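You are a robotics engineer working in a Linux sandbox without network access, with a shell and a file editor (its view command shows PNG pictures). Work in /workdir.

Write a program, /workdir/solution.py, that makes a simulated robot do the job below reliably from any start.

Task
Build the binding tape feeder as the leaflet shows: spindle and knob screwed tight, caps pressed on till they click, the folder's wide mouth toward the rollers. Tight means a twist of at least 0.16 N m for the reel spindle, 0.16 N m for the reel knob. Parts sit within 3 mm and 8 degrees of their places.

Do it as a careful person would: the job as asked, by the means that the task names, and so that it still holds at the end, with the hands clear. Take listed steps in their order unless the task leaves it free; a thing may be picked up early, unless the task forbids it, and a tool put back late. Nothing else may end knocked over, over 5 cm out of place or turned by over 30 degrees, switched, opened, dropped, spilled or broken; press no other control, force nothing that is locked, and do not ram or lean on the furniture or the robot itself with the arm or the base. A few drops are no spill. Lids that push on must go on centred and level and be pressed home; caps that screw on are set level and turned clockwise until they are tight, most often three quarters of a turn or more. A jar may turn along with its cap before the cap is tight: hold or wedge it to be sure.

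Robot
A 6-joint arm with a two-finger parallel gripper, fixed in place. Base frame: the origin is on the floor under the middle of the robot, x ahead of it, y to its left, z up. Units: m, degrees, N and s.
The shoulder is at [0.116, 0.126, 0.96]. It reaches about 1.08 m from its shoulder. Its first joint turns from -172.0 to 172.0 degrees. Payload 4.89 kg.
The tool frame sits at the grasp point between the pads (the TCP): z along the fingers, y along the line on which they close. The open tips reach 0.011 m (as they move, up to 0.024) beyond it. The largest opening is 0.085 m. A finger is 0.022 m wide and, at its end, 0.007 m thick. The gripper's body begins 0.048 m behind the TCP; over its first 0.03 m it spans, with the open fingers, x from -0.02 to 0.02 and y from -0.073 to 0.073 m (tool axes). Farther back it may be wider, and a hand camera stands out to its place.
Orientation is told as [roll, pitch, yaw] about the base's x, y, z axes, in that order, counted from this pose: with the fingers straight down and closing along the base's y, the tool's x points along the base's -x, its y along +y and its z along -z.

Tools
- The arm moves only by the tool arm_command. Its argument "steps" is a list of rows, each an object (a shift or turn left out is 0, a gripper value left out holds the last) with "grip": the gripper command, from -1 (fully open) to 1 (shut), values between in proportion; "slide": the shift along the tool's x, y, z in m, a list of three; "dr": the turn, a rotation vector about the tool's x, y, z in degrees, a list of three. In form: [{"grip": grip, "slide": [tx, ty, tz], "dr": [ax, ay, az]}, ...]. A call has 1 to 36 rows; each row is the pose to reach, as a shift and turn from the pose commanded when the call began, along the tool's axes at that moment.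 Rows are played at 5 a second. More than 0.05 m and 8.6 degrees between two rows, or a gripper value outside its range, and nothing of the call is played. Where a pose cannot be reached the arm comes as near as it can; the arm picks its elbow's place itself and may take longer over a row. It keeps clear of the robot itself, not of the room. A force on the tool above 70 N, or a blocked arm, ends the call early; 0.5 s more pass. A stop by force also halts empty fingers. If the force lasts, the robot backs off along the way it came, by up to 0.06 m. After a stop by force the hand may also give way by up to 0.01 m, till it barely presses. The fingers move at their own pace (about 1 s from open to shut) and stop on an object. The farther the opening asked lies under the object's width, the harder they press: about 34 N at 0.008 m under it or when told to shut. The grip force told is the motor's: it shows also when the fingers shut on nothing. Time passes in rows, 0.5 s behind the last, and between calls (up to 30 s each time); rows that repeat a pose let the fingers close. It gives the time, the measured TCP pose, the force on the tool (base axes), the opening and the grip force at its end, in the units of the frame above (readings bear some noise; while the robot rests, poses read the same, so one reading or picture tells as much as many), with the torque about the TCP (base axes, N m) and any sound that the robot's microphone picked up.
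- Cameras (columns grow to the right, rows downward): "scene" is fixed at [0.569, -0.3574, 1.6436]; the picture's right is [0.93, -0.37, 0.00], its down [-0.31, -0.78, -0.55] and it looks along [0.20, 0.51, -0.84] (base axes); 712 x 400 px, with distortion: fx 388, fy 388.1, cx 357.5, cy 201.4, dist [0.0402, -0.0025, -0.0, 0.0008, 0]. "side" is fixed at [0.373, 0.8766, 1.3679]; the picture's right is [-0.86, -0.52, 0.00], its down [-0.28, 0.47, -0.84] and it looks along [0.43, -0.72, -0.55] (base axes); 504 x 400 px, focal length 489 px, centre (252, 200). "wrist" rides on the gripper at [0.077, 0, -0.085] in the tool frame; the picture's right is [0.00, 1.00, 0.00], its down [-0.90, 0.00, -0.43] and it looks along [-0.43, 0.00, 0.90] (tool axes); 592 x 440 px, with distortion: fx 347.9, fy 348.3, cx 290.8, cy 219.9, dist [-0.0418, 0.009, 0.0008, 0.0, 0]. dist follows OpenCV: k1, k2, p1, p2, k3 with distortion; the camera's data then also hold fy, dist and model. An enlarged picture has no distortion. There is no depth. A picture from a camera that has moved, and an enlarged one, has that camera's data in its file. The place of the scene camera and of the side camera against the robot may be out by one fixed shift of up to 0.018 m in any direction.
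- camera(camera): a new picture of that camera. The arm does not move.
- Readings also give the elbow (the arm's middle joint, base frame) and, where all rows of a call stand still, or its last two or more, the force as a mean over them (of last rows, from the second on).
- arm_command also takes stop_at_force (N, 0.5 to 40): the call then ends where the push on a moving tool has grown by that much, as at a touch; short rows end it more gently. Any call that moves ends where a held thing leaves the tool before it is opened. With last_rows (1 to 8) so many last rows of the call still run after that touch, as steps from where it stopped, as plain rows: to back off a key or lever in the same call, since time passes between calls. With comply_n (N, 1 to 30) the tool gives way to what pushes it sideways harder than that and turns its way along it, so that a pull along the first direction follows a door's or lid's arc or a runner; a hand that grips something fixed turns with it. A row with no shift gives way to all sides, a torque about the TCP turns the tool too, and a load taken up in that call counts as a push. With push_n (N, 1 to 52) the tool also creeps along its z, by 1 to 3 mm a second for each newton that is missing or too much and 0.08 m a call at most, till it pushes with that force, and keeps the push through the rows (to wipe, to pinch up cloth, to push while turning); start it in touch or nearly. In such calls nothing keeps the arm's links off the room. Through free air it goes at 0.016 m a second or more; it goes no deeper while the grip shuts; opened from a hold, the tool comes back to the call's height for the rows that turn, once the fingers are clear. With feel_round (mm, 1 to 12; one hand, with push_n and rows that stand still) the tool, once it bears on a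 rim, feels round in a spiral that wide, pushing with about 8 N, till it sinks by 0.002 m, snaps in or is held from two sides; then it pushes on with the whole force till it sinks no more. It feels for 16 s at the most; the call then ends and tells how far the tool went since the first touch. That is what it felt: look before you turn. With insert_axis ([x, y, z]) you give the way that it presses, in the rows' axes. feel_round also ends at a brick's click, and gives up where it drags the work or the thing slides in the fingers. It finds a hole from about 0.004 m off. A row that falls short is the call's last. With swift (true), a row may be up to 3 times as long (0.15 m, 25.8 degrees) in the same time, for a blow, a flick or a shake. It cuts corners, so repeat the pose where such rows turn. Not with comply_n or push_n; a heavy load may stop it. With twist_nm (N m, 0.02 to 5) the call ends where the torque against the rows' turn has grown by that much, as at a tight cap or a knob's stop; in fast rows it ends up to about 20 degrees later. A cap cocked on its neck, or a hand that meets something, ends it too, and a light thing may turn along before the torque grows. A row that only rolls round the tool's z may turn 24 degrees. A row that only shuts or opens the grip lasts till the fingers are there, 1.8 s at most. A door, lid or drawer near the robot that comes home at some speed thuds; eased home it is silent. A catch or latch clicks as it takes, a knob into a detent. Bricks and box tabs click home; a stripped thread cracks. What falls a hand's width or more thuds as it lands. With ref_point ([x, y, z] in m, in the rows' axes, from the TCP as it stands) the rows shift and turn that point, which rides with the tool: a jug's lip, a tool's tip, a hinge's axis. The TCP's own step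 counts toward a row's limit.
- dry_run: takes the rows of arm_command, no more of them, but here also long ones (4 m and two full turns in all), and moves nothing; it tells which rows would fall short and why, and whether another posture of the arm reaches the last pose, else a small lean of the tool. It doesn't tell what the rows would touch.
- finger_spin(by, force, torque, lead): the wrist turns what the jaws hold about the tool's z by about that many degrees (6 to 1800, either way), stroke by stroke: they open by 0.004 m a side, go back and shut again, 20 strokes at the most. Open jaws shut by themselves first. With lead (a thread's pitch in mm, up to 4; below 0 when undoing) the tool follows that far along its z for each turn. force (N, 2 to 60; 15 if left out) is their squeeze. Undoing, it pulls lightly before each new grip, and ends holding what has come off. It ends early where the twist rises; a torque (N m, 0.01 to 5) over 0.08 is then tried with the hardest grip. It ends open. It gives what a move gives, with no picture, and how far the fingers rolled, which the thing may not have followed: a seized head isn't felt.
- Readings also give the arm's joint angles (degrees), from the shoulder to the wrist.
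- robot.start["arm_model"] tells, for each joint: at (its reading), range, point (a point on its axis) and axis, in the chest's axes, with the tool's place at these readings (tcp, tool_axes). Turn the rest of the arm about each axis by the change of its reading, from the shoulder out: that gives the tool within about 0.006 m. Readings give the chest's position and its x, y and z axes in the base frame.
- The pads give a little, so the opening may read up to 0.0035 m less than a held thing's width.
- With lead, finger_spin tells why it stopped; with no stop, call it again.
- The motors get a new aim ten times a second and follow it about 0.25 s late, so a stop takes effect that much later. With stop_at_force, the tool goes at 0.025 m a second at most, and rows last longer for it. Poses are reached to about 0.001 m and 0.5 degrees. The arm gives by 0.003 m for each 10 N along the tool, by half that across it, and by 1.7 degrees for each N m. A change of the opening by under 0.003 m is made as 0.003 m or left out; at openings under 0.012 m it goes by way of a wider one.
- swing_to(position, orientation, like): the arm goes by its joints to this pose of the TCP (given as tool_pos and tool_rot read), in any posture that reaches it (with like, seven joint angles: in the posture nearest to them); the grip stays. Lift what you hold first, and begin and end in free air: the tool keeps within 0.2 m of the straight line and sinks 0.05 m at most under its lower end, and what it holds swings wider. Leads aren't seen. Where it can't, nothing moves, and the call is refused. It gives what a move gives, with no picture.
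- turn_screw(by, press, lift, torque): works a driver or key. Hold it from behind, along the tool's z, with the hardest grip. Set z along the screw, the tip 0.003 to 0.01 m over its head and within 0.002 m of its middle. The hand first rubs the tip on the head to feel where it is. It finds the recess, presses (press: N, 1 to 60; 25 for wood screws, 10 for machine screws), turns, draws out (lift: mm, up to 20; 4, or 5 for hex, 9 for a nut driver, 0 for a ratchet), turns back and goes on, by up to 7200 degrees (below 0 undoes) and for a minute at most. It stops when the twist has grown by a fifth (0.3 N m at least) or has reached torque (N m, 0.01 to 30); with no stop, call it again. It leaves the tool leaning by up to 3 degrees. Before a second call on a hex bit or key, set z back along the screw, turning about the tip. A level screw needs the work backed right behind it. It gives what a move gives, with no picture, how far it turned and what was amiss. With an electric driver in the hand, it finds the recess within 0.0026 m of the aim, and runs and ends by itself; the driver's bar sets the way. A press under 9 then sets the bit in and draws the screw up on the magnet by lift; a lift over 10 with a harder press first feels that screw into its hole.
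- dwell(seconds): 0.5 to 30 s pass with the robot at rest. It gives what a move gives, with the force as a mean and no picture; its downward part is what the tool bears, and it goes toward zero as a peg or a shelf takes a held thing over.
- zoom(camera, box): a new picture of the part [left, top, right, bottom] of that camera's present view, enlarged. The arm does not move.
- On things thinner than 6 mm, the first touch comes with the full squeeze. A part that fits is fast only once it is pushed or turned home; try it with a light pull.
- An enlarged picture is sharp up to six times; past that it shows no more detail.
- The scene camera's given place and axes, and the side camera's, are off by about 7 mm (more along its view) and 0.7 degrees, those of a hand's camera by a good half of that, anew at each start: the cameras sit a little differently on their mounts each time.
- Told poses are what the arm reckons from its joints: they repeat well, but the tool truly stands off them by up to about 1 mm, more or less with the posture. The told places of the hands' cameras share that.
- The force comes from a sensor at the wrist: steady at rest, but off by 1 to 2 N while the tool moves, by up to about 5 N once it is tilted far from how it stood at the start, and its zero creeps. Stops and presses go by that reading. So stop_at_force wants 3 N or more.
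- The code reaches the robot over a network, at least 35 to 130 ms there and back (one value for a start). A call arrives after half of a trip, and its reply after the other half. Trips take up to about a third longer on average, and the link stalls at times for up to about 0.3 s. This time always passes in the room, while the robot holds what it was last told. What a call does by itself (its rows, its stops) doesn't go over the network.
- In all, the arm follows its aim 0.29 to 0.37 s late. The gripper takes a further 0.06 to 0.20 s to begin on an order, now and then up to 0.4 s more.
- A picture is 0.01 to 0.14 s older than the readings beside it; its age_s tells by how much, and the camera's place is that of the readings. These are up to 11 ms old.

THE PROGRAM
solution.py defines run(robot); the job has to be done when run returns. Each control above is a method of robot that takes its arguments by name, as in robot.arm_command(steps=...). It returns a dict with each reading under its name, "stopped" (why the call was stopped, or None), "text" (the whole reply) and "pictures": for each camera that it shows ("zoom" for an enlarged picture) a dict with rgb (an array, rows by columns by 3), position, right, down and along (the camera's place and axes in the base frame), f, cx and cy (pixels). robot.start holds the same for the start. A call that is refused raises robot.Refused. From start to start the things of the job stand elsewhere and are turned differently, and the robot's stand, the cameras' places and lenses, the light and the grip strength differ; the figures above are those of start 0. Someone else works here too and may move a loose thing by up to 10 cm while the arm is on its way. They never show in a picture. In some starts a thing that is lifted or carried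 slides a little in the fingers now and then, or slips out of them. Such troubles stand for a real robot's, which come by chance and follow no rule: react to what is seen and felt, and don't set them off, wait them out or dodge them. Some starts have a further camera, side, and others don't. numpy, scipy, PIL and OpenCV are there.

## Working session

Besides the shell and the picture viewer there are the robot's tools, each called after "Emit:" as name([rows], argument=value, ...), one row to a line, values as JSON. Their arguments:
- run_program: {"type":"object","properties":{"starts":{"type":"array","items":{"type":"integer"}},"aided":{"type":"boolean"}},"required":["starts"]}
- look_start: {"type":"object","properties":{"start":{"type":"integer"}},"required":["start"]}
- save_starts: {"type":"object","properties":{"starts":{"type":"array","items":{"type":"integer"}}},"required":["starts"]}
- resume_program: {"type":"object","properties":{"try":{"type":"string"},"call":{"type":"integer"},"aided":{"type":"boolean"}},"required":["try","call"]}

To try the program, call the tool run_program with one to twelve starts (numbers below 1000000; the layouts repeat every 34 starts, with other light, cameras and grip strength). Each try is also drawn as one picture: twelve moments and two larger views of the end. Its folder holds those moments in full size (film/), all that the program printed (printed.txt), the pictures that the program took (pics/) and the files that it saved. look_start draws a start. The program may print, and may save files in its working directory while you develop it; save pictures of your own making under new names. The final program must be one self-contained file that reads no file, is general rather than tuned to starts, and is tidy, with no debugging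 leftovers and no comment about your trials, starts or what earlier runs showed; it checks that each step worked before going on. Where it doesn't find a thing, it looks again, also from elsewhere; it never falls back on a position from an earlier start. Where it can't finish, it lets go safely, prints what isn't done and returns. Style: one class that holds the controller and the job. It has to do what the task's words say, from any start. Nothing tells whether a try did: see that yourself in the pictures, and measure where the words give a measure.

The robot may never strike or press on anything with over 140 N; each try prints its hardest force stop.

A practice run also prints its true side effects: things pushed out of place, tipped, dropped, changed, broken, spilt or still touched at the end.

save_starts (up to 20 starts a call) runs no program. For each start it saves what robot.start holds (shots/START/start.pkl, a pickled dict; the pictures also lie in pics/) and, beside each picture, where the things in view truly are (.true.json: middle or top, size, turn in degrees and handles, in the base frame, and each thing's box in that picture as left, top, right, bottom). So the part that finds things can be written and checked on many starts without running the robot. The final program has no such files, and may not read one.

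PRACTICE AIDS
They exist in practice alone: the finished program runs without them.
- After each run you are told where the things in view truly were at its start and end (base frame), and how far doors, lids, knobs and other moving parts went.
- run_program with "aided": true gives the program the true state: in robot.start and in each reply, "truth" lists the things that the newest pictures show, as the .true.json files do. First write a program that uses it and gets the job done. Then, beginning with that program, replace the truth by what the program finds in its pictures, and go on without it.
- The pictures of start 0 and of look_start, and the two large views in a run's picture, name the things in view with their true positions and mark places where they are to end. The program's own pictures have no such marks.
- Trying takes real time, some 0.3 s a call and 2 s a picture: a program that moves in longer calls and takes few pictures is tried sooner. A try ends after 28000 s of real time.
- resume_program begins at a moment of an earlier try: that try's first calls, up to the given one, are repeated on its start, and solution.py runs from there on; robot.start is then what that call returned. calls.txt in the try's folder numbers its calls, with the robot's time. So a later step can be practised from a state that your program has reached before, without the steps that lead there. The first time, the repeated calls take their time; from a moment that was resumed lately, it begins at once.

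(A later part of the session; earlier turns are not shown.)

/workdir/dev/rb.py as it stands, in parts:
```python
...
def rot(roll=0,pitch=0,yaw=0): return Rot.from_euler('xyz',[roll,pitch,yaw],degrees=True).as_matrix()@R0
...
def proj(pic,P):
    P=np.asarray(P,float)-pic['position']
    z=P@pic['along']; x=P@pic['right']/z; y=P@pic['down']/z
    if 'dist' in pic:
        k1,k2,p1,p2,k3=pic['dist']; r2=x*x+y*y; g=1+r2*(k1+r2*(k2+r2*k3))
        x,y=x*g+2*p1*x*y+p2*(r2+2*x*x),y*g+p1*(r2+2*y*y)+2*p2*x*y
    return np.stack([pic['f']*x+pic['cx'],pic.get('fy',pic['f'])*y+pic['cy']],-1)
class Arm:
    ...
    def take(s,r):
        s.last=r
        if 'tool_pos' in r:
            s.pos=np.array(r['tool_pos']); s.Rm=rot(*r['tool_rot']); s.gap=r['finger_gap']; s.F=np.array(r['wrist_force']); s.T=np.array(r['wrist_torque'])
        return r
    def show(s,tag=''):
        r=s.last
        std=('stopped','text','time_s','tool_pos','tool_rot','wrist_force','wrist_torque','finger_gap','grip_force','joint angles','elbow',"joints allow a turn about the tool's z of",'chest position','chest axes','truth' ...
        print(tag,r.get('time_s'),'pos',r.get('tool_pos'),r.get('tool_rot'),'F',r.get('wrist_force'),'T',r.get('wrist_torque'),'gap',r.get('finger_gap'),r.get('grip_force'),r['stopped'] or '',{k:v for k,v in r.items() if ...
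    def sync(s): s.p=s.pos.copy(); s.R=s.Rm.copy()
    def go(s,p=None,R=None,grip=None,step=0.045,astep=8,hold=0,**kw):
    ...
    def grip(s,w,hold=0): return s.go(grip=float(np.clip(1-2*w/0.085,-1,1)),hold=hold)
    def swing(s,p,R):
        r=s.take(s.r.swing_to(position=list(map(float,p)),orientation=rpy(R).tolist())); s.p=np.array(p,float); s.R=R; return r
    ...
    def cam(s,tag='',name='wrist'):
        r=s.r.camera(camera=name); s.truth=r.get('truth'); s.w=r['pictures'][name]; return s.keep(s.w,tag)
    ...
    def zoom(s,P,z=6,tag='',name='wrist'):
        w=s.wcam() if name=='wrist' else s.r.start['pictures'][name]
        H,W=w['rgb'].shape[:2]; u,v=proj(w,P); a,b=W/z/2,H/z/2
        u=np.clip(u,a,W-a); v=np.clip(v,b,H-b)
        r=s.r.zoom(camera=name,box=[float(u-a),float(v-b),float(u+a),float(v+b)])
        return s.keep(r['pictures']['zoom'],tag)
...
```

View /workdir/dev/m.png

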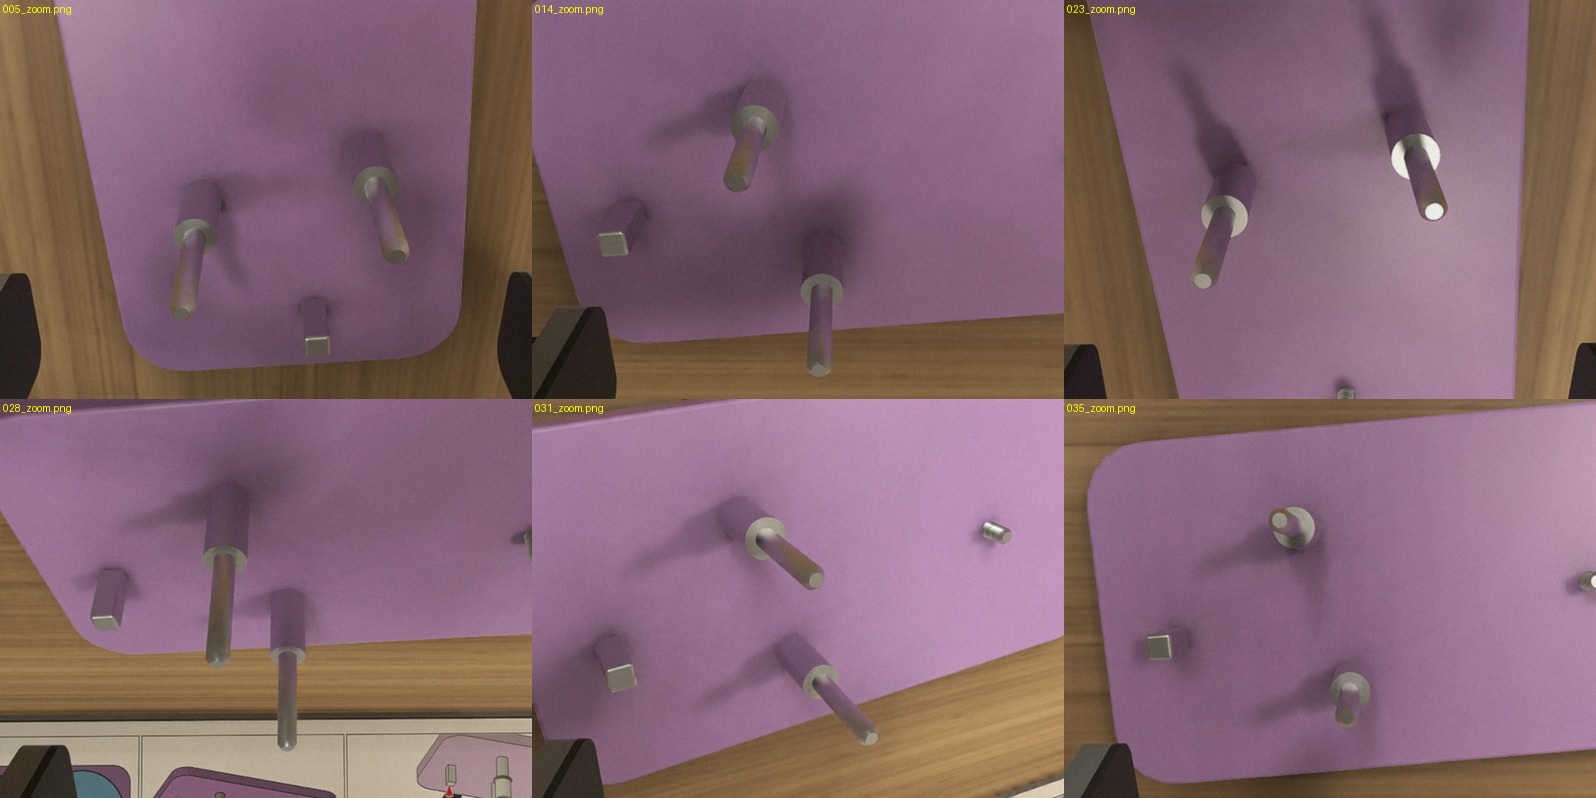

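View /workdir/dev/m2.png

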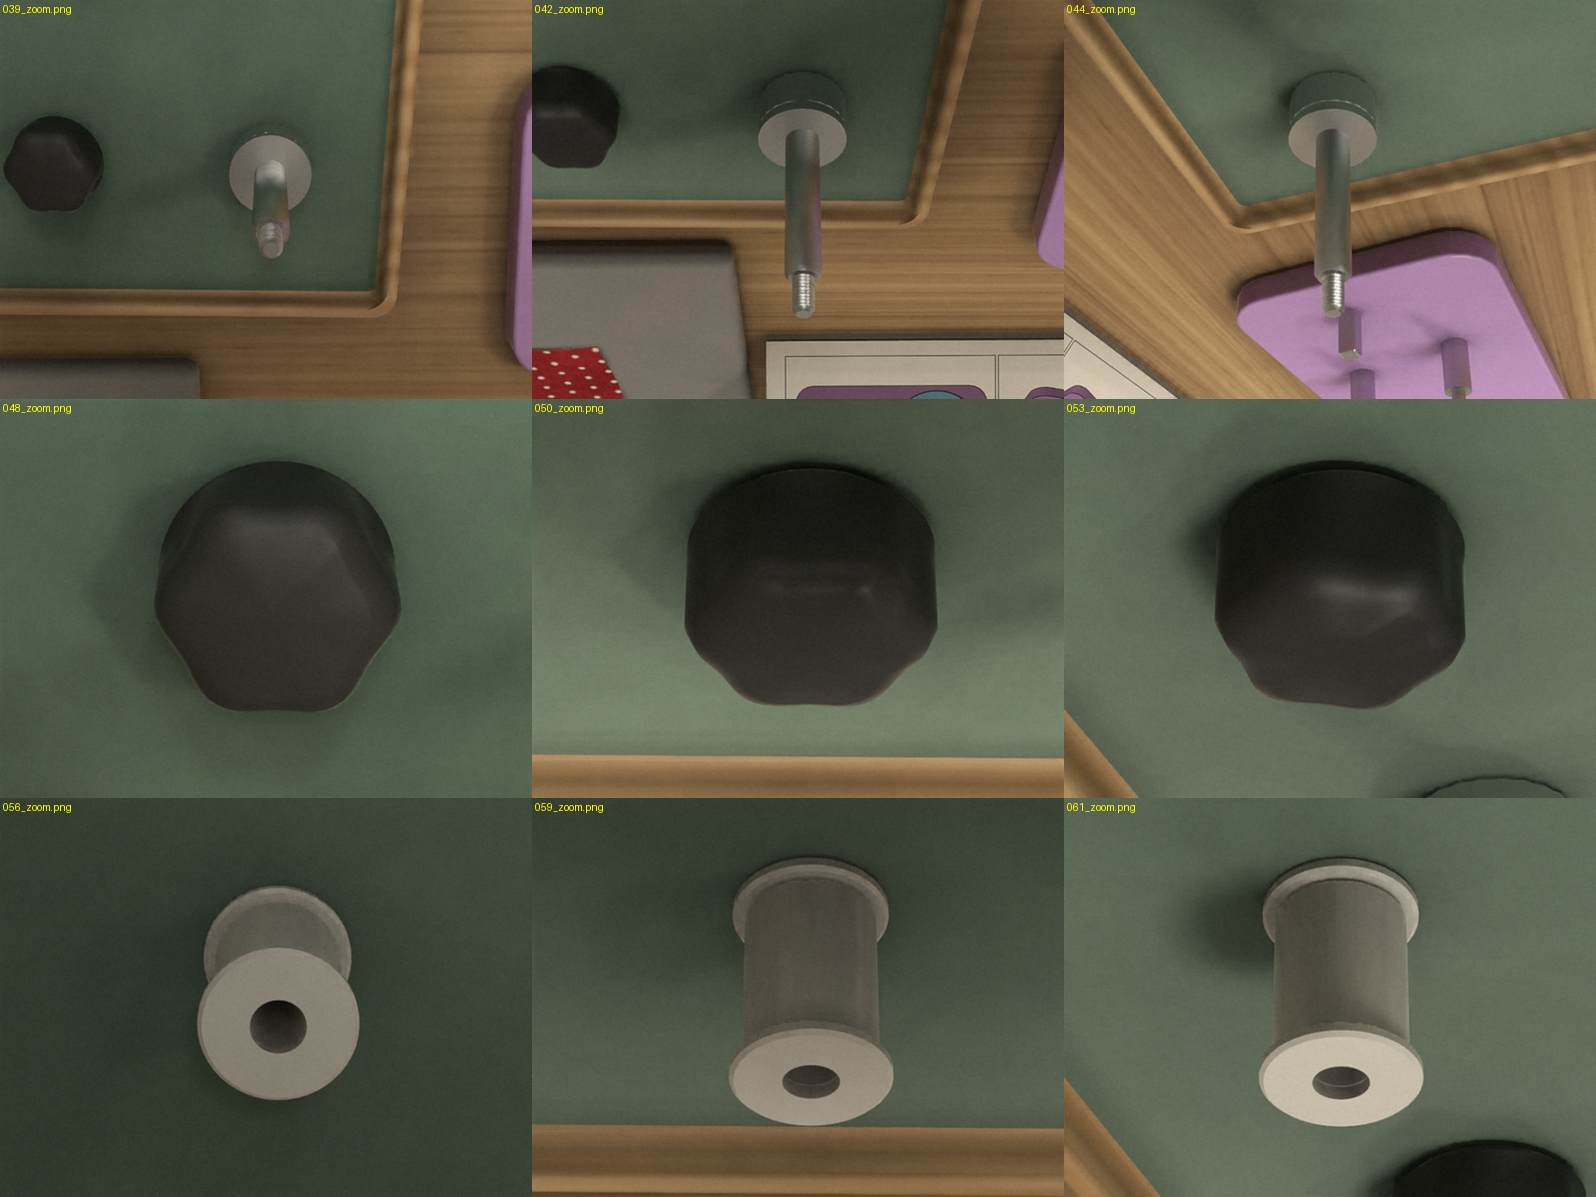

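View /workdir/dev/m3.png

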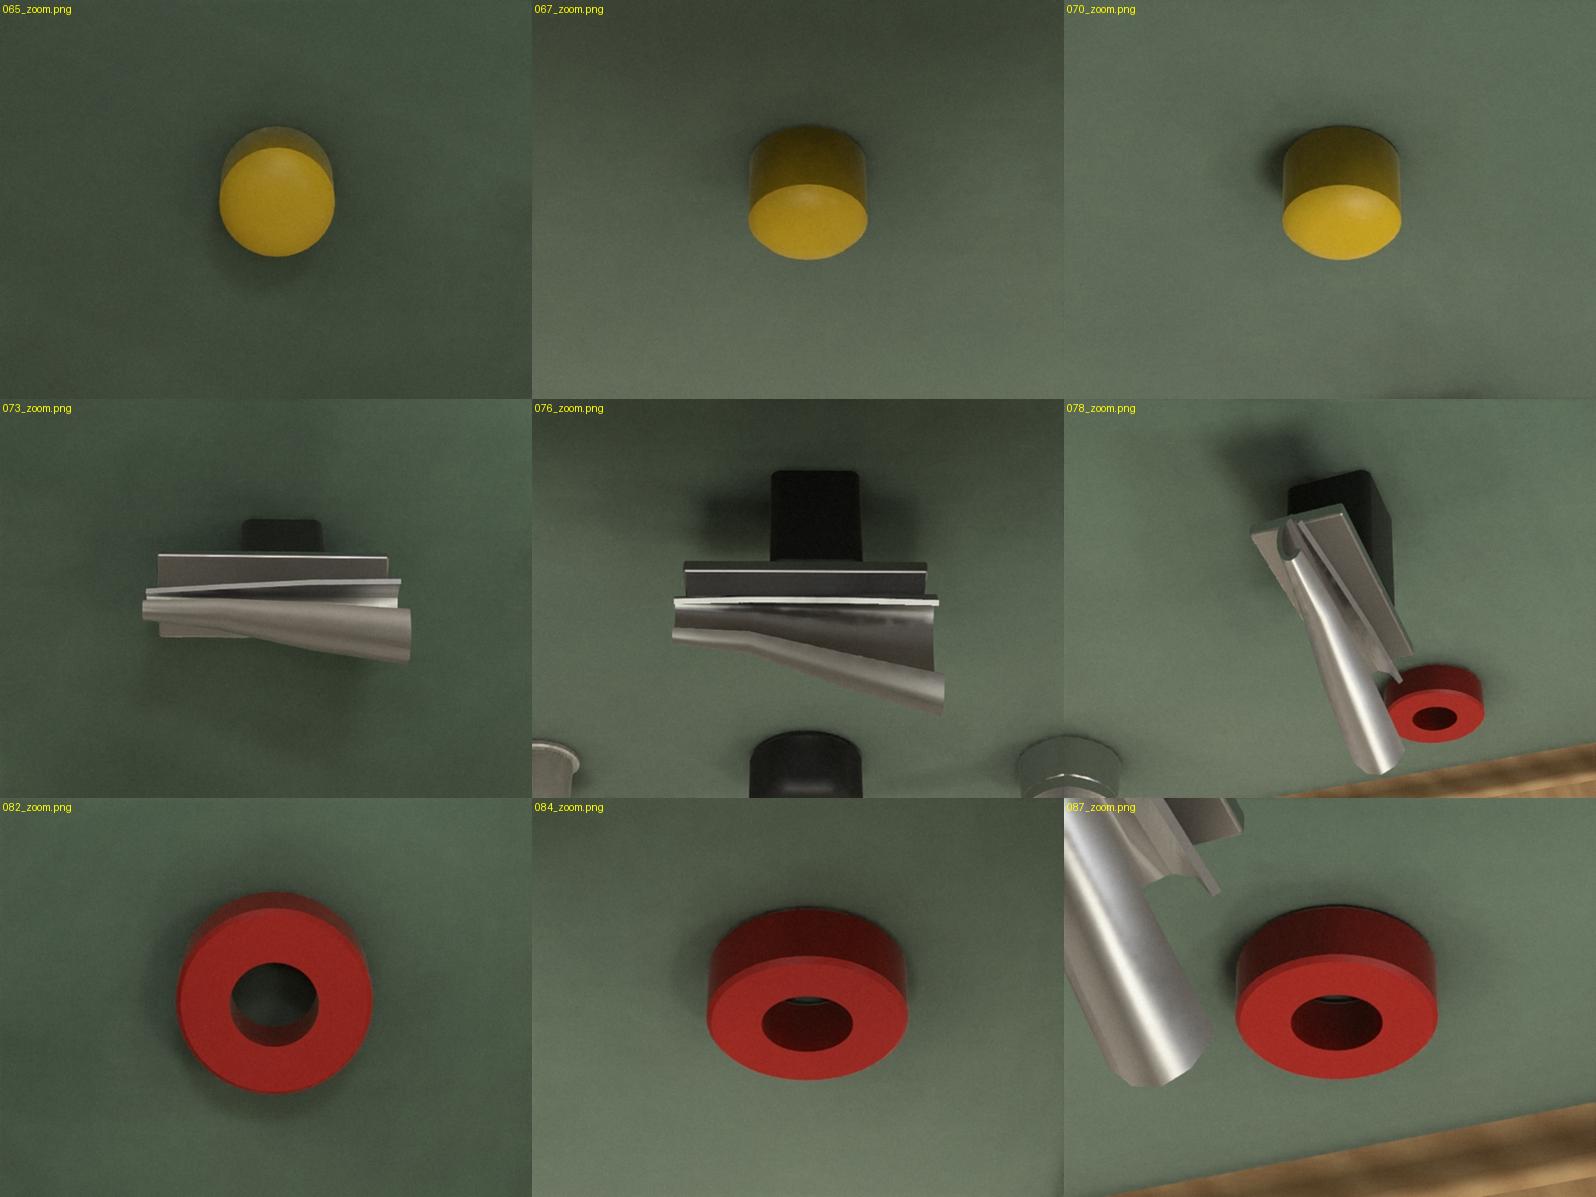

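```bash
cd /workdir
cat > dev/ba.py <<'E'
import sys; sys.path.insert(0,'/workdir/dev')
from rb import *
import cv2
from scipy.optimize import least_squares
from scipy.ndimage import map_coordinates
L=pickle.load(open('runs/006_start15/log.pkl','rb'))
B=[p for p in L if p['tag']=='base'][1:]
def corr(p,h):
    A=np.stack([p['right'],p['down'],p['along']],1); u,_,v=np.linalg.svd(A); A=u@v
    A2=A@Rot.from_rotvec(h[3:]).as_matrix()
    return dict(p,position=p['position']+A@h[:3],right=A2[:,0],down=A2[:,1],along=A2[:,2])
obs={4:dict(a=(205,181),sa=(222,126),b=(287,368),sb=(290,290),g=(80,243)),
0:dict(a=(397,255),sa=(375,184),b=(182,312),sb=(196,234),g=(317,346)),
8:dict(a=(138,281),sa=(160,215),b=(370,211),sb=(351,156)),
11:dict(a=(283,180),sa=(233,139),b=(338,338),sb=(288,282),g=(89,279)),
13:dict(a=(215,121),sa=(229,128),b=(283,316),sb=(286,291),g=(94,248))}
names=['a','sa','b','sb','g']
def res(x):
    return np.concatenate([proj(corr(B[i],x[:6]),x[6+3*names.index(n):][:3])-np.array(uv)/0.9 for i,o in obs.items() for n,uv in o.items()])
s=least_squares(res,np.r_[np.zeros(6),np.tile([.8,.08,.8],5)],x_scale=1e-3)
if __name__=='__main__':
    print(np.round(s.x[:3]*1e3,2),np.degrees(s.x[3:6]),np.round(s.x[6:].reshape(-1,3),4),s.fun.std())
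h0=s.x[:6]; P0=s.x[6:].reshape(-1,3)
def prof(pic,uv,n,rng):
    im=cv2.GaussianBlur(np.sqrt(pic['rgb'].astype(np.float32)),(0,0),1.0)
    t=np.arange(-rng-1,rng+1.01,0.5); X=uv[:,None]+t[None,:,None]*n[:,None]
    S=cv2.remap(im,X[...,0].astype(np.float32),X[...,1].astype(np.float32),cv2.INTER_CUBIC,borderMode=cv2.BORDER_REPLICATE)
    G=np.linalg.norm(S[:,2:]-S[:,:-2],axis=2); t=t[1:-1]
    k=np.clip(G.argmax(1),1,len(t)-2); i=np.arange(len(k)); a,b,c=G[i,k-1],G[i,k],G[i,k+1]
    d=t[k]+0.5*np.clip(0.5*(a-c)/(a-2*b+c-1e-9),-1,1)
    return d,b
def circ(c,r,n=48):
    a=np.arange(n)*2*np.pi/n
    return c+r*np.stack([np.cos(a),np.sin(a),0*a],1)
def normals(uv):
    t=np.roll(uv,-1,0)-np.roll(uv,1,0); t/=np.linalg.norm(t,axis=1)[:,None]; return t[:,::-1]*[1,-1]
if __name__=='__main__':
  x=np.r_[h0,P0[:4].ravel(),0.002,0.005]
  for rng in (4,3,2,2):
    O=[]
    for i,p in enumerate(B):
        for j in range(4):
            uv=proj(corr(p,x[:6]),circ(x[6+3*j:9+3*j],x[18+j%2])); n=normals(uv); d,g=prof(p,uv,n,rng)
            ok=(g>0.15)&(uv>5).all(1)&(uv<[587,435]).all(1)
            O.append((i,j,uv+d[:,None]*n,n,ok))
    def res(x,split=False):
        C=[corr(p,x[:6]) for p in B]
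        r=[(((proj(C[i],circ(x[6+3*j:9+3*j],x[18+j%2]))-q)*n).sum(1))[ok] for i,j,q,n,ok in O]
        return r if split else np.concatenate(r)
    s=least_squares(res,x,x_scale=1e-3,loss='cauchy',f_scale=0.7); x=s.x
    print(np.round(x[:3]*1e3,2),np.degrees(x[3:6]).round(3),np.round(x[6:18].reshape(-1,3),4).tolist(),x[18:],np.median(abs(s.fun)))
  R=res(x,True)
  for i in range(len(B)):
    o=[]
    for k,(ii,j,q,n,ok) in enumerate(O):
        if ii==i and ok.sum()>20:
            A=np.c_[n[ok],np.ones(ok.sum())]
            o.append(least_squares(lambda y:A@y-R[k],np.zeros(3),loss='cauchy',f_scale=.5).x[:2].round(1).tolist())
    print(i,o, round(np.linalg.norm(B[i]['position']-x[6:9])/B[i]['f']*1e3,3))
E
python3 dev/ba.py
```

```text
[-243.73 -160.76  399.95] [-100.10603211   64.98479376  -39.07854635] [[0.8398 0.144  0.7134]
 [0.8418 0.1323 0.685 ]
 [0.7566 0.0826 0.7288]
 [0.7715 0.0839 0.7022]
 [0.9244 0.1368 0.8375]] 42.70815016472355
[-238.39 -161.52  398.17] [-100.719   64.268  -38.51 ] [[0.8393, 0.1435, 0.7153], [0.8431, 0.1313, 0.6864], [0.7577, 0.0837, 0.7297], [0.7705, 0.084, 0.7026]] [0.00277926 0.00483305] 1.4913510879449872
[-238.87 -165.52  396.63] [-100.704   63.178  -38.318] [[0.8404, 0.1434, 0.7146], [0.8442, 0.1309, 0.6857], [0.7574, 0.0844, 0.7295], [0.7692, 0.0843, 0.702]] [0.00327115 0.00465809] 1.1881307899145914
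[-242.91 -167.16  397.66] [-100.244   63.223  -38.525] [[0.8409, 0.144, 0.7127], [0.8448, 0.1316, 0.6837], [0.7573, 0.0842, 0.7281], [0.7687, 0.0836, 0.7008]] [0.00349525 0.00457709] 1.001476445794777
[-244.75 -169.44  397.77] [-100.186   62.722  -38.638] [[0.841, 0.1437, 0.7113], [0.8454, 0.132, 0.6827], [0.7568, 0.0843, 0.7267], [0.7683, 0.0837, 0.7001]] [0.00352831 0.00448611] 0.9549900356985959
0 [[-1.0, -0.3]] 0.316
1 [[0.3, -0.3]] 0.394
2 [] 0.333
3 [[-0.6, 0.8]] 0.409
4 [] 0.352
5 [[1.0, -0.7]] 0.424
6 [] 0.36
7 [] 0.432
8 [] 0.355
9 [[0.3, -0.1]] 0.427
10 [] 0.376
11 [[-0.6, -0.4], [-1.6, 0.5], [0.1, 0.1]] 0.393
12 [[0.4, -0.0]] 0.358
13 [[-0.3, 0.3]] 0.374
```

```bash
cd /workdir; python3 - <<'E'
s=open('dev/ba.py').read()
s=s.replace("0:dict(a=(397,255),sa=(375,184),b=(182,312),sb=(196,234)","0:dict(b=(397,255),sb=(375,184),a=(182,312),sa=(196,234)")
s=s.replace("8:dict(a=(138,281),sa=(160,215),b=(370,211),sb=(351,156))","8:dict(b=(138,281),sb=(160,215),a=(370,211),sa=(351,156))")
open('dev/ba.py','w').write(s)
E
python3 dev/ba.py
```

```text
[ -0.86  -0.25 -10.24] [-0.5254916  -0.0203943   0.20924672] [[0.7787 0.0726 0.8229]
 [0.7789 0.0727 0.7884]
 [0.8289 0.0891 0.8231]
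 [0.829  0.0892 0.7887]
 [0.8153 0.0293 0.7847]] 0.7426703407468298
[-0.71  0.07 -6.47] [-0.334 -0.09  -0.157] [[0.7792, 0.0729, 0.8227], [0.7793, 0.0729, 0.7886], [0.8284, 0.0894, 0.8228], [0.8284, 0.0894, 0.7888]] [0.00187699 0.00588206] 0.5940458574120033
[-0.79  0.39 -5.34] [-0.198 -0.062 -0.252] [[0.7794, 0.073, 0.8224], [0.7794, 0.0731, 0.7888], [0.8283, 0.0894, 0.8225], [0.8283, 0.0895, 0.7889]] [0.00188395 0.00603267] 0.4981729924316949
[-0.76  0.42 -5.34] [-0.188 -0.069 -0.234] [[0.7794, 0.073, 0.8224], [0.7794, 0.0731, 0.7888], [0.8282, 0.0894, 0.8225], [0.8283, 0.0895, 0.7889]] [0.00188401 0.00603921] 0.4802285329975614
[-0.74  0.42 -5.35] [-0.189 -0.075 -0.216] [[0.7794, 0.073, 0.8224], [0.7794, 0.0731, 0.7888], [0.8282, 0.0894, 0.8225], [0.8283, 0.0895, 0.7889]] [0.00188139 0.00603874] 0.4746428308806778
0 [[-1.0, 0.1], [-0.4, -0.1], [-0.4, 0.2], [-0.2, 0.2]] 0.209
1 [[-0.1, 0.9], [0.2, 1.2], [0.6, 0.6], [0.3, 1.3]] 0.276
2 [[0.7, -0.1], [0.4, -0.2], [0.5, -0.1], [0.7, -0.1]] 0.196
3 [[-0.5, -0.3], [-0.7, 0.3], [-0.5, -0.3], [-0.3, 0.3]] 0.266
4 [[-0.0, 0.4], [-0.5, 1.1], [-0.4, 0.8], [-0.2, 0.6]] 0.181
5 [[0.9, -0.7], [0.3, 0.3], [0.2, 0.2], [0.4, 0.4]] 0.255
6 [[0.4, -0.7], [0.5, -0.9], [0.7, -0.7], [0.6, -0.8]] 0.174
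7 [[0.2, -1.1], [-0.8, -0.0], [-0.2, -0.8], [-0.6, -0.0]] 0.251
8 [[-0.5, 0.7], [-0.2, -0.0], [-0.4, 0.4], [-0.0, -0.0]] 0.18
9 [[-0.3, -0.1], [-0.1, -0.5], [-0.2, -0.1], [0.0, -0.3]] 0.254
10 [[0.3, 0.4], [1.0, 0.4], [1.1, 0.3], [1.4, -0.1]] 0.217
11 [[-1.0, -0.0], [-0.1, -0.2], [-0.3, -0.7], [-0.1, -0.7]] 0.202
12 [[-0.1, -0.4], [0.0, -0.5], [-0.4, -0.6], [-0.1, -0.2]] 0.229
13 [[0.5, 0.1], [0.5, -0.0], [0.9, 0.1], [0.4, -0.0]] 0.217
```

```bash
cd /workdir; cat > dev/geo.py <<'E'
from ba import *
import json
h=np.r_[np.array([-0.74,0.42,-5.35])*1e-3,np.radians([-0.189,-0.075,-0.216])]
T=json.load(open('shots/15/pics/000_scene.true.json'))['things']
def tr(n): return np.array([t for t in T if t['name']==n][0]['centre'])
G={'reel spindle':[(13,14),(5,64),(2,74)],'reel knob':[(15,1)],'guide roller':[(9,25.5),(3.3,26),(9,1)],'roller cap':[(7,9.5)],'nylon bush':[(12,7.5),(5.4,8)],
'upper disc':[(52,2),(11,15),(5.4,15)],'binding tape roll':[(29,20),(14,20),(12,20)],'lower disc':[(52,2),(11,20),(9,23),(5.4,23)]}
out=[]
for nme,cs in G.items():
    V=[corr(p,h) for p in L if p['tag']==nme]; c=tr(nme)
    for r,z in cs:
        x=np.r_[c[:2],0.7558+z*1e-3,r*1e-3]
        for rng in (8,6,4,3,2):
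            O=[]
            for p in V:
                uv=proj(p,circ(x[:3],x[3])); n=normals(uv); d,g=prof(p,uv,n,rng); O.append((p,uv+d[:,None]*n,n,g>0.15))
            x=least_squares(lambda x:np.concatenate([((proj(p,circ(x[:3],x[3]))-q)*n).sum(1)[ok] for p,q,n,ok in O]),x,x_scale=1e-3,loss='cauchy',f_scale=rng/3).x
        print(nme,(r,z),'->',np.round((x-[c[0],c[1],0.7558,0])*1e3,2))
        for p in V:
            p.setdefault('im',p['rgb'].copy())
            for u,v in proj(p,circ(x[:3],x[3])): cv2.circle(p['im'],(int(round(u)),int(round(v))),1,(0,255,255),-1)
    if 'disc' in nme or 'tape' in nme: out.append(np.hstack([p['im'] for p in V]))
cv2.imwrite('dev/m.png',cv2.resize(np.vstack(out),None,fx=.85,fy=.85)[...,::-1])
E
python3 dev/geo.py
```

```text
reel spindle (13, 14) -> [ 0.09  0.19 15.39 13.05]
reel spindle (5, 64) -> [ 1.050e+00 -4.000e-02  6.308e+01  3.450e+00]
reel spindle (2, 74) -> [-0.22  0.72 73.79  2.6 ]
reel knob (15, 1) -> [ 0.37  0.33  0.43 15.13]
guide roller (9, 25.5) -> [-0.41  0.26 26.19  9.55]
guide roller (3.3, 26) -> [-0.4   0.26 26.65  3.32]
guide roller (9, 1) -> [-0.44 -0.02  1.41  9.58]
roller cap (7, 9.5) -> [-0.69  0.08  9.29  7.08]
nylon bush (12, 7.5) -> [ 0.12  0.23  7.64 12.07]
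nylon bush (5.4, 8) -> [0.12 0.25 8.29 5.43]
upper disc (52, 2) -> [-0.2  -0.18  2.5  52.12]
upper disc (11, 15) -> [-0.22  0.05 14.25 11.84]
upper disc (5.4, 15) -> [-0.2  -0.16 15.18  5.31]
binding tape roll (29, 20) -> [-0.38 -0.16 20.1  28.85]
binding tape roll (14, 20) -> [ 0.81  0.21 19.89 13.35]
binding tape roll (12, 20) -> [ 0.8   0.26 19.9  13.35]
lower disc (52, 2) -> [-0.16 -0.12  2.62 52.22]
lower disc (11, 20) -> [-0.19 -0.05 20.4  12.02]
lower disc (9, 23) -> [-0.11 -0.04 23.6   5.31]
lower disc (5.4, 23) -> [-0.12 -0.04 23.6   5.31]
```

View /workdir/dev/m.png

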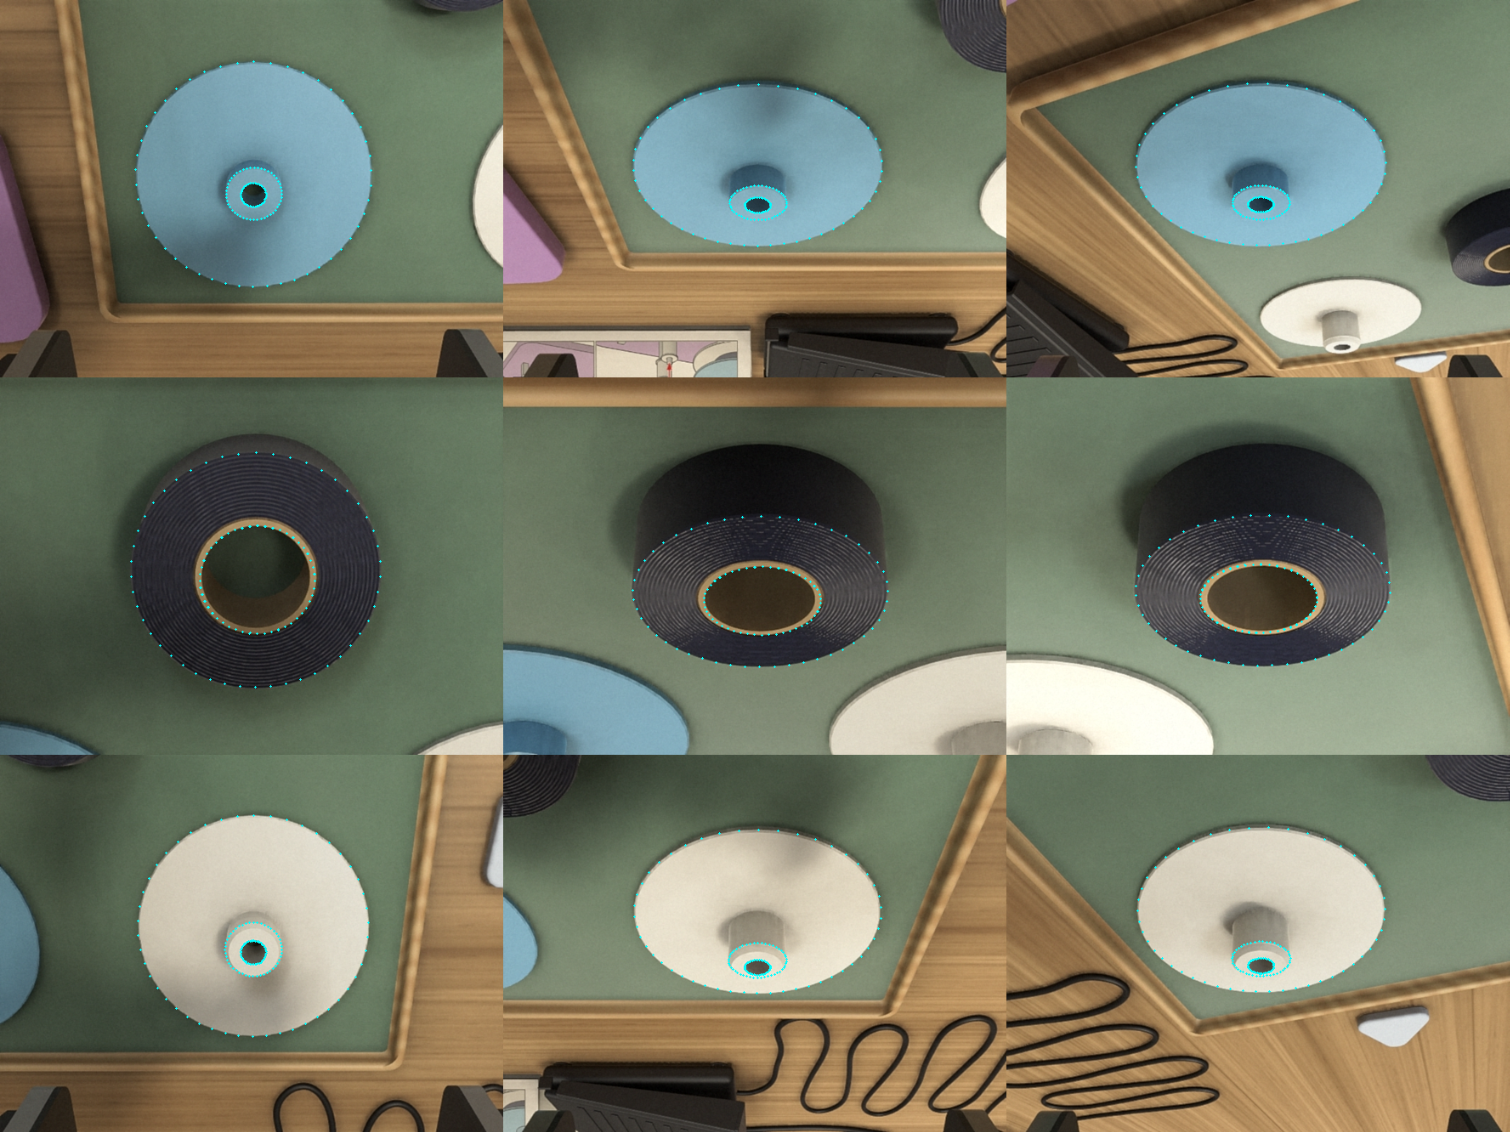

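```bash
cd /workdir; cat > dev/geo2.py <<'E'
from ba import *
h=np.r_[np.array([-0.74,0.42,-5.35])*1e-3,np.radians([-0.189,-0.075,-0.216])]
V=[corr(p,h) for p in L if p['tag']=='base']
def rrect(c,yaw,a,b,r,n=12):
    P=[]
    for k,(sx,sy) in enumerate(((1,1),(-1,1),(-1,-1),(1,-1))):
        t=(k+np.linspace(0,1,n//2))*np.pi/2
        arc=np.c_[sx*(a-r)+r*np.cos(t),sy*(b-r)+r*np.sin(t)]
        nx,ny=((-1,1),(-1,-1),(1,-1),(1,1))[k]; e=np.array([nx*(a-r)+r*np.cos(t[-1]),ny*(b-r)+r*np.sin(t[-1])])
        P+=[arc,np.linspace(arc[-1],e,n+2)[1:-1]]
    P=np.vstack(P); cs,sn=np.cos(yaw),np.sin(yaw)
    return np.c_[P@np.array([[cs,sn],[-sn,cs]]),0*P[:,0]]+c
def fit(f,x,V,rngs=(8,6,4,3,2),far=False):
    for rng in rngs:
        O=[]
        for p in V:
            P=f(x); uv=proj(p,P); n=normals(uv); d,g=prof(p,uv,n,rng); ok=(g>0.15)&(uv>9).all(1)&(uv<[583,431]).all(1)
            if far:
                t=np.roll(P,-1,0)-np.roll(P,1,0); o=np.c_[t[:,1],-t[:,0]]; ok&=((p['position']-P)[:,:2]*o).sum(1)<0
            O.append((p,uv+d[:,None]*n,n,ok))
        s=least_squares(lambda x:np.concatenate([((proj(p,f(x))-q)*n).sum(1)[ok] for p,q,n,ok in O]),x,x_scale=1e-3,loss='cauchy',f_scale=rng/3); x=s.x
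    print(np.round(x,5).tolist(),np.median(abs(s.fun)),len(s.fun)); return x
fo=lambda x:rrect(x[:3],x[3],*x[4:7])
xo=fit(fo,np.array([.8,.115,.765,np.radians(-85),.11,.0575,.02]),V,(14,10,8,6,4,3,2),True)
fg=lambda x:rrect(x[:3],xo[3],x[3],x[4],0.0007,6)
xg=fit(fg,np.array([.8153,.0295,.785,.0035,.0035]),V[1:])
def loc(P): 
    cs,sn=np.cos(xo[3]),np.sin(xo[3]); d=np.array(P[:2])-xo[:2]; return np.round(np.array([d@[cs,sn],d@[-sn,cs]])*1e3,2)
print(np.degrees(xo[3]),loc([0.7794,0.07305]),loc([0.82825,0.08945]),loc(xg))
def ray(p,uv):
    d=p['along']+p['right']*(uv[0]-p['cx'])/p['f']+p['down']*(uv[1]-p['cy'])/p['f']; return d
st=least_squares(lambda x:np.r_[proj(V[12],x)-np.array([473,137])/.9,proj(V[14],x)-np.array([530,182])/.9],[.8,.17,.775],x_scale=1e-3); print(st.x,st.fun,loc(st.x))
xs=fit(lambda x:circ(x[:3],x[3]),np.r_[st.x,0.002],V[1:],(3,2,2)); print(loc(xs))
out=[]
for p in (V[0],V[2],V[10],V[12]):
    im=p['rgb'].copy()
    for u,v in proj(p,np.vstack([fo(xo),fg(xg),circ(xs[:3],xs[3],8)])): cv2.circle(im,(int(round(u)),int(round(v))),1,(0,255,255),-1)
    out.append(im)
cv2.imwrite('dev/m.png',np.vstack([np.hstack(out[:2]),np.hstack(out[2:])])[...,::-1])
E
python3 dev/geo2.py
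```

```text
[0.79992, 0.11503, 0.76435, -1.48377, 0.10977, 0.05738, 0.02018] 0.29648283647774354 450
[0.81538, 0.03093, 0.78425, 0.00373, 0.00361] 0.7137742687970416 468
-85.01366274716767 [ 40.04 -24.09] [27.95 26.  ] [85.13  8.08]
[0.79515222 0.16578966 0.77594539] [-0.53958687  0.64005354  0.46558677 -0.59004667] [-50.98  -0.34]
[0.79534, 0.16702, 0.77617, 0.00196] 0.33749020146609354 254
[-5.219e+01 -4.000e-02]Traceback (most recent call last):
  File "/workdir/dev/geo2.py", line 39, in <module>
    cv2.imwrite('dev/m.png',np.vstack([np.hstack(out[:2]),np.hstack(out[2:])])[...,::-1])
                                       ~~~~~~~~~^^^^^^^^^
    return _nx.concatenate(arrs, 1, dtype=dtype, casting=casting)
           ~~~~~~~~~~~~~~~^^^^^^^^^^^^^^^^^^^^^^^^^^^^^^^^^^^^^^^
ValueError: all the input array dimensions except for the concatenation axis must match exactly, but along dimension 0, the array at index 0 has size 440 and the array at index 1 has size 444
```

View /workdir/dev/m.png

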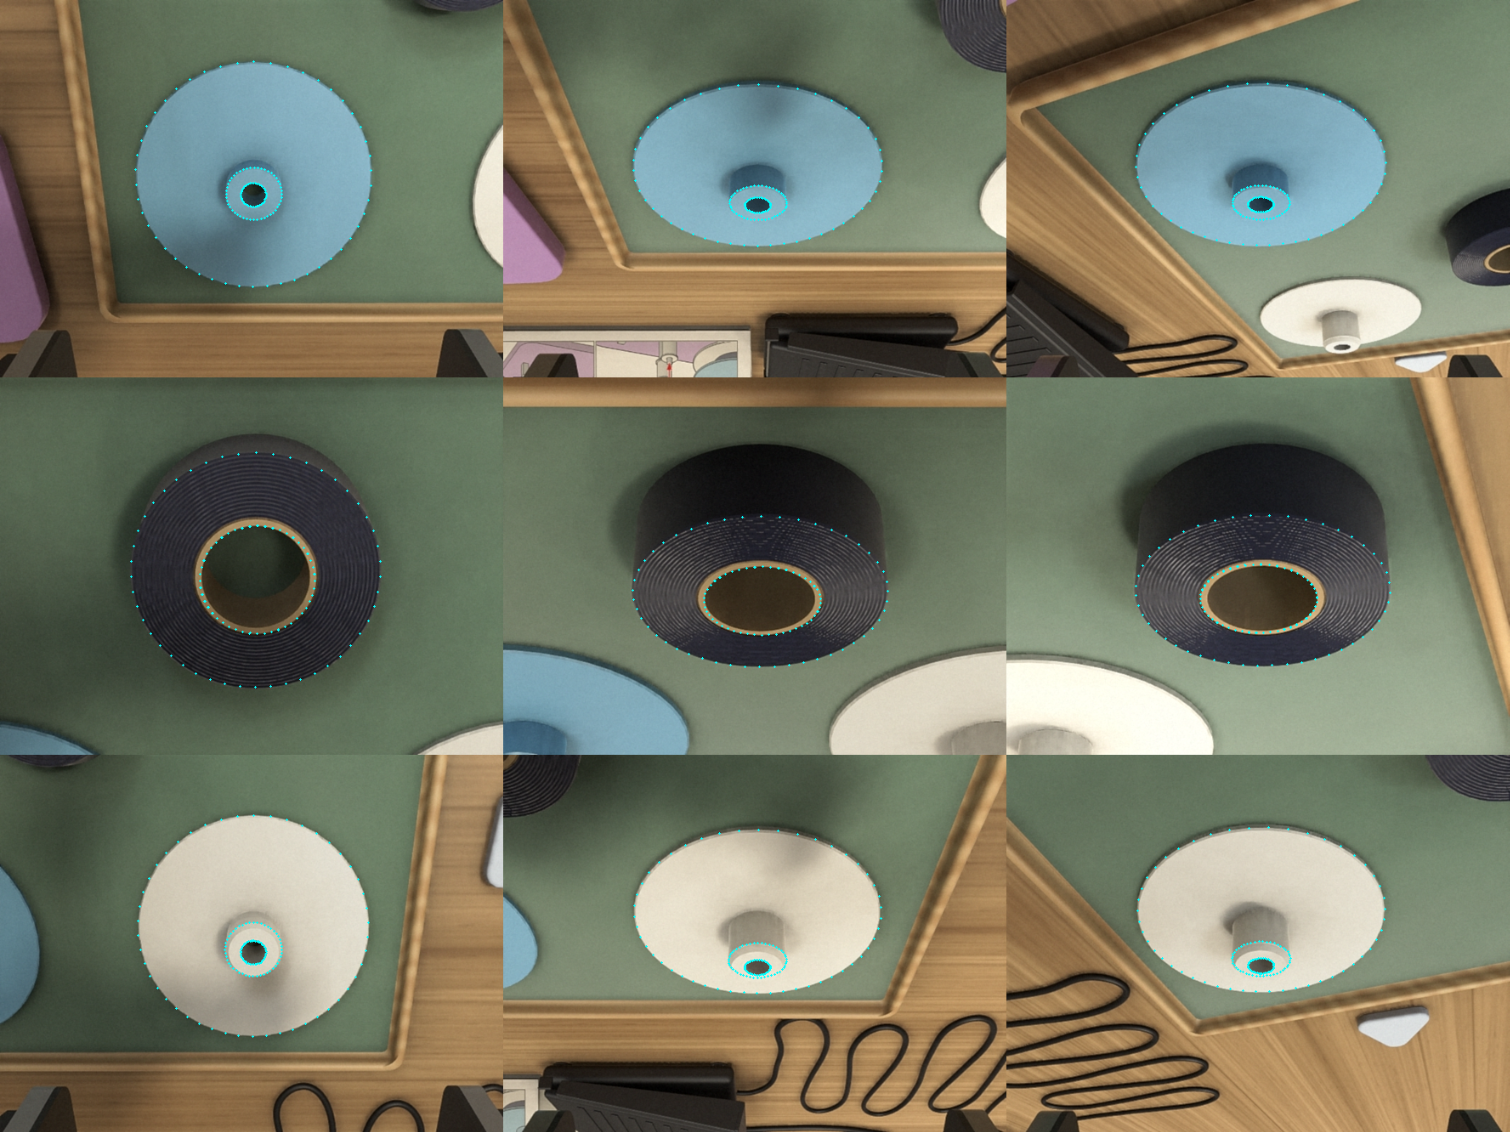

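```bash
cd /workdir
cat >> dev/rb.py <<'E'
def tip(g): return 0.011+0.94*(np.sqrt(0.05715**2-(g/2-0.0049)**2)-0.04304)
def B15(x,y):
    a=np.radians(-85.01); return np.array([0.79992+x*np.cos(a)-y*np.sin(a),0.11503+x*np.sin(a)+y*np.cos(a)])
P15=dict(spindle=(.7831,-.0778),knob=(.7824,-.1477),roller1=(.7806,-.2177),roller2=(.7796,-.2777),cap1=(.6803,-.2259),cap2=(.6794,-.2809),bush=(.6831,-.0758),upper=(.7698,.3298),lower=(.7698,.4799),roll=(.6698,.4049),folder=(.6819,-.1478))
def fine(a,p,R=None,tol=0.00025,n=4):
    p=np.array(p,float); a.go(p,R,hold=1)
    for i in range(n):
        e=p-a.pos
        if np.linalg.norm(e[:2])<tol: break
        a.go(a.p+0.7*e*[1,1,0],hold=1)
    a.show('fine%d'%i)
E
cat > solution.py <<'E'
import sys; sys.path.insert(0,'/workdir/dev')
from rb import *
def run(robot):
    a=Arm(robot)
    a.swing([.73,-.2,0.85],rot())
    for g in (0.085,0.058,0.025,0.0):
        a.go([.73,-.2,.756+tip(g)+.006],grip=1-2*g/.085,hold=2)
        a.go([.73,-.2,.756+tip(g)-.004],stop_at_force=4,step=0.001); a.show('touch %.4f'%(a.pos[2]-tip(g)))
        a.go([.73,-.2,.80])
    a.go([.73,-.2,.87],grip=1-2*.04/.085)
    a.go([*P15['spindle'],.87]); fine(a,[*P15['spindle'],.756+.005+tip(.026)])
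    a.grip(0,hold=2); a.show('gripped')
    a.go([*P15['spindle'],.86],hold=3); a.show('lifted'); a.cam(); a.zoom(a.pos-[0,0,0.02],4)
    S=B15(-.052,0)
    a.go([*S,.86]); fine(a,[*S,.776+.005+tip(.026)+.004])
    a.go([*S,.764+.005+tip(.026)],stop_at_force=5,step=0.001); a.show('down')
    a.zoom(a.pos-[0,0,0.02],4); a.zoom([*S,.79],6,name='scene')
    for i in range(4):
        a.take(robot.finger_spin(by=720,force=20,torque=0.25,lead=1.0)); a.show('spin'); a.sync()
        a.zoom(a.pos-[0,0,0.02],4)
E
```

```text
(no output)
```

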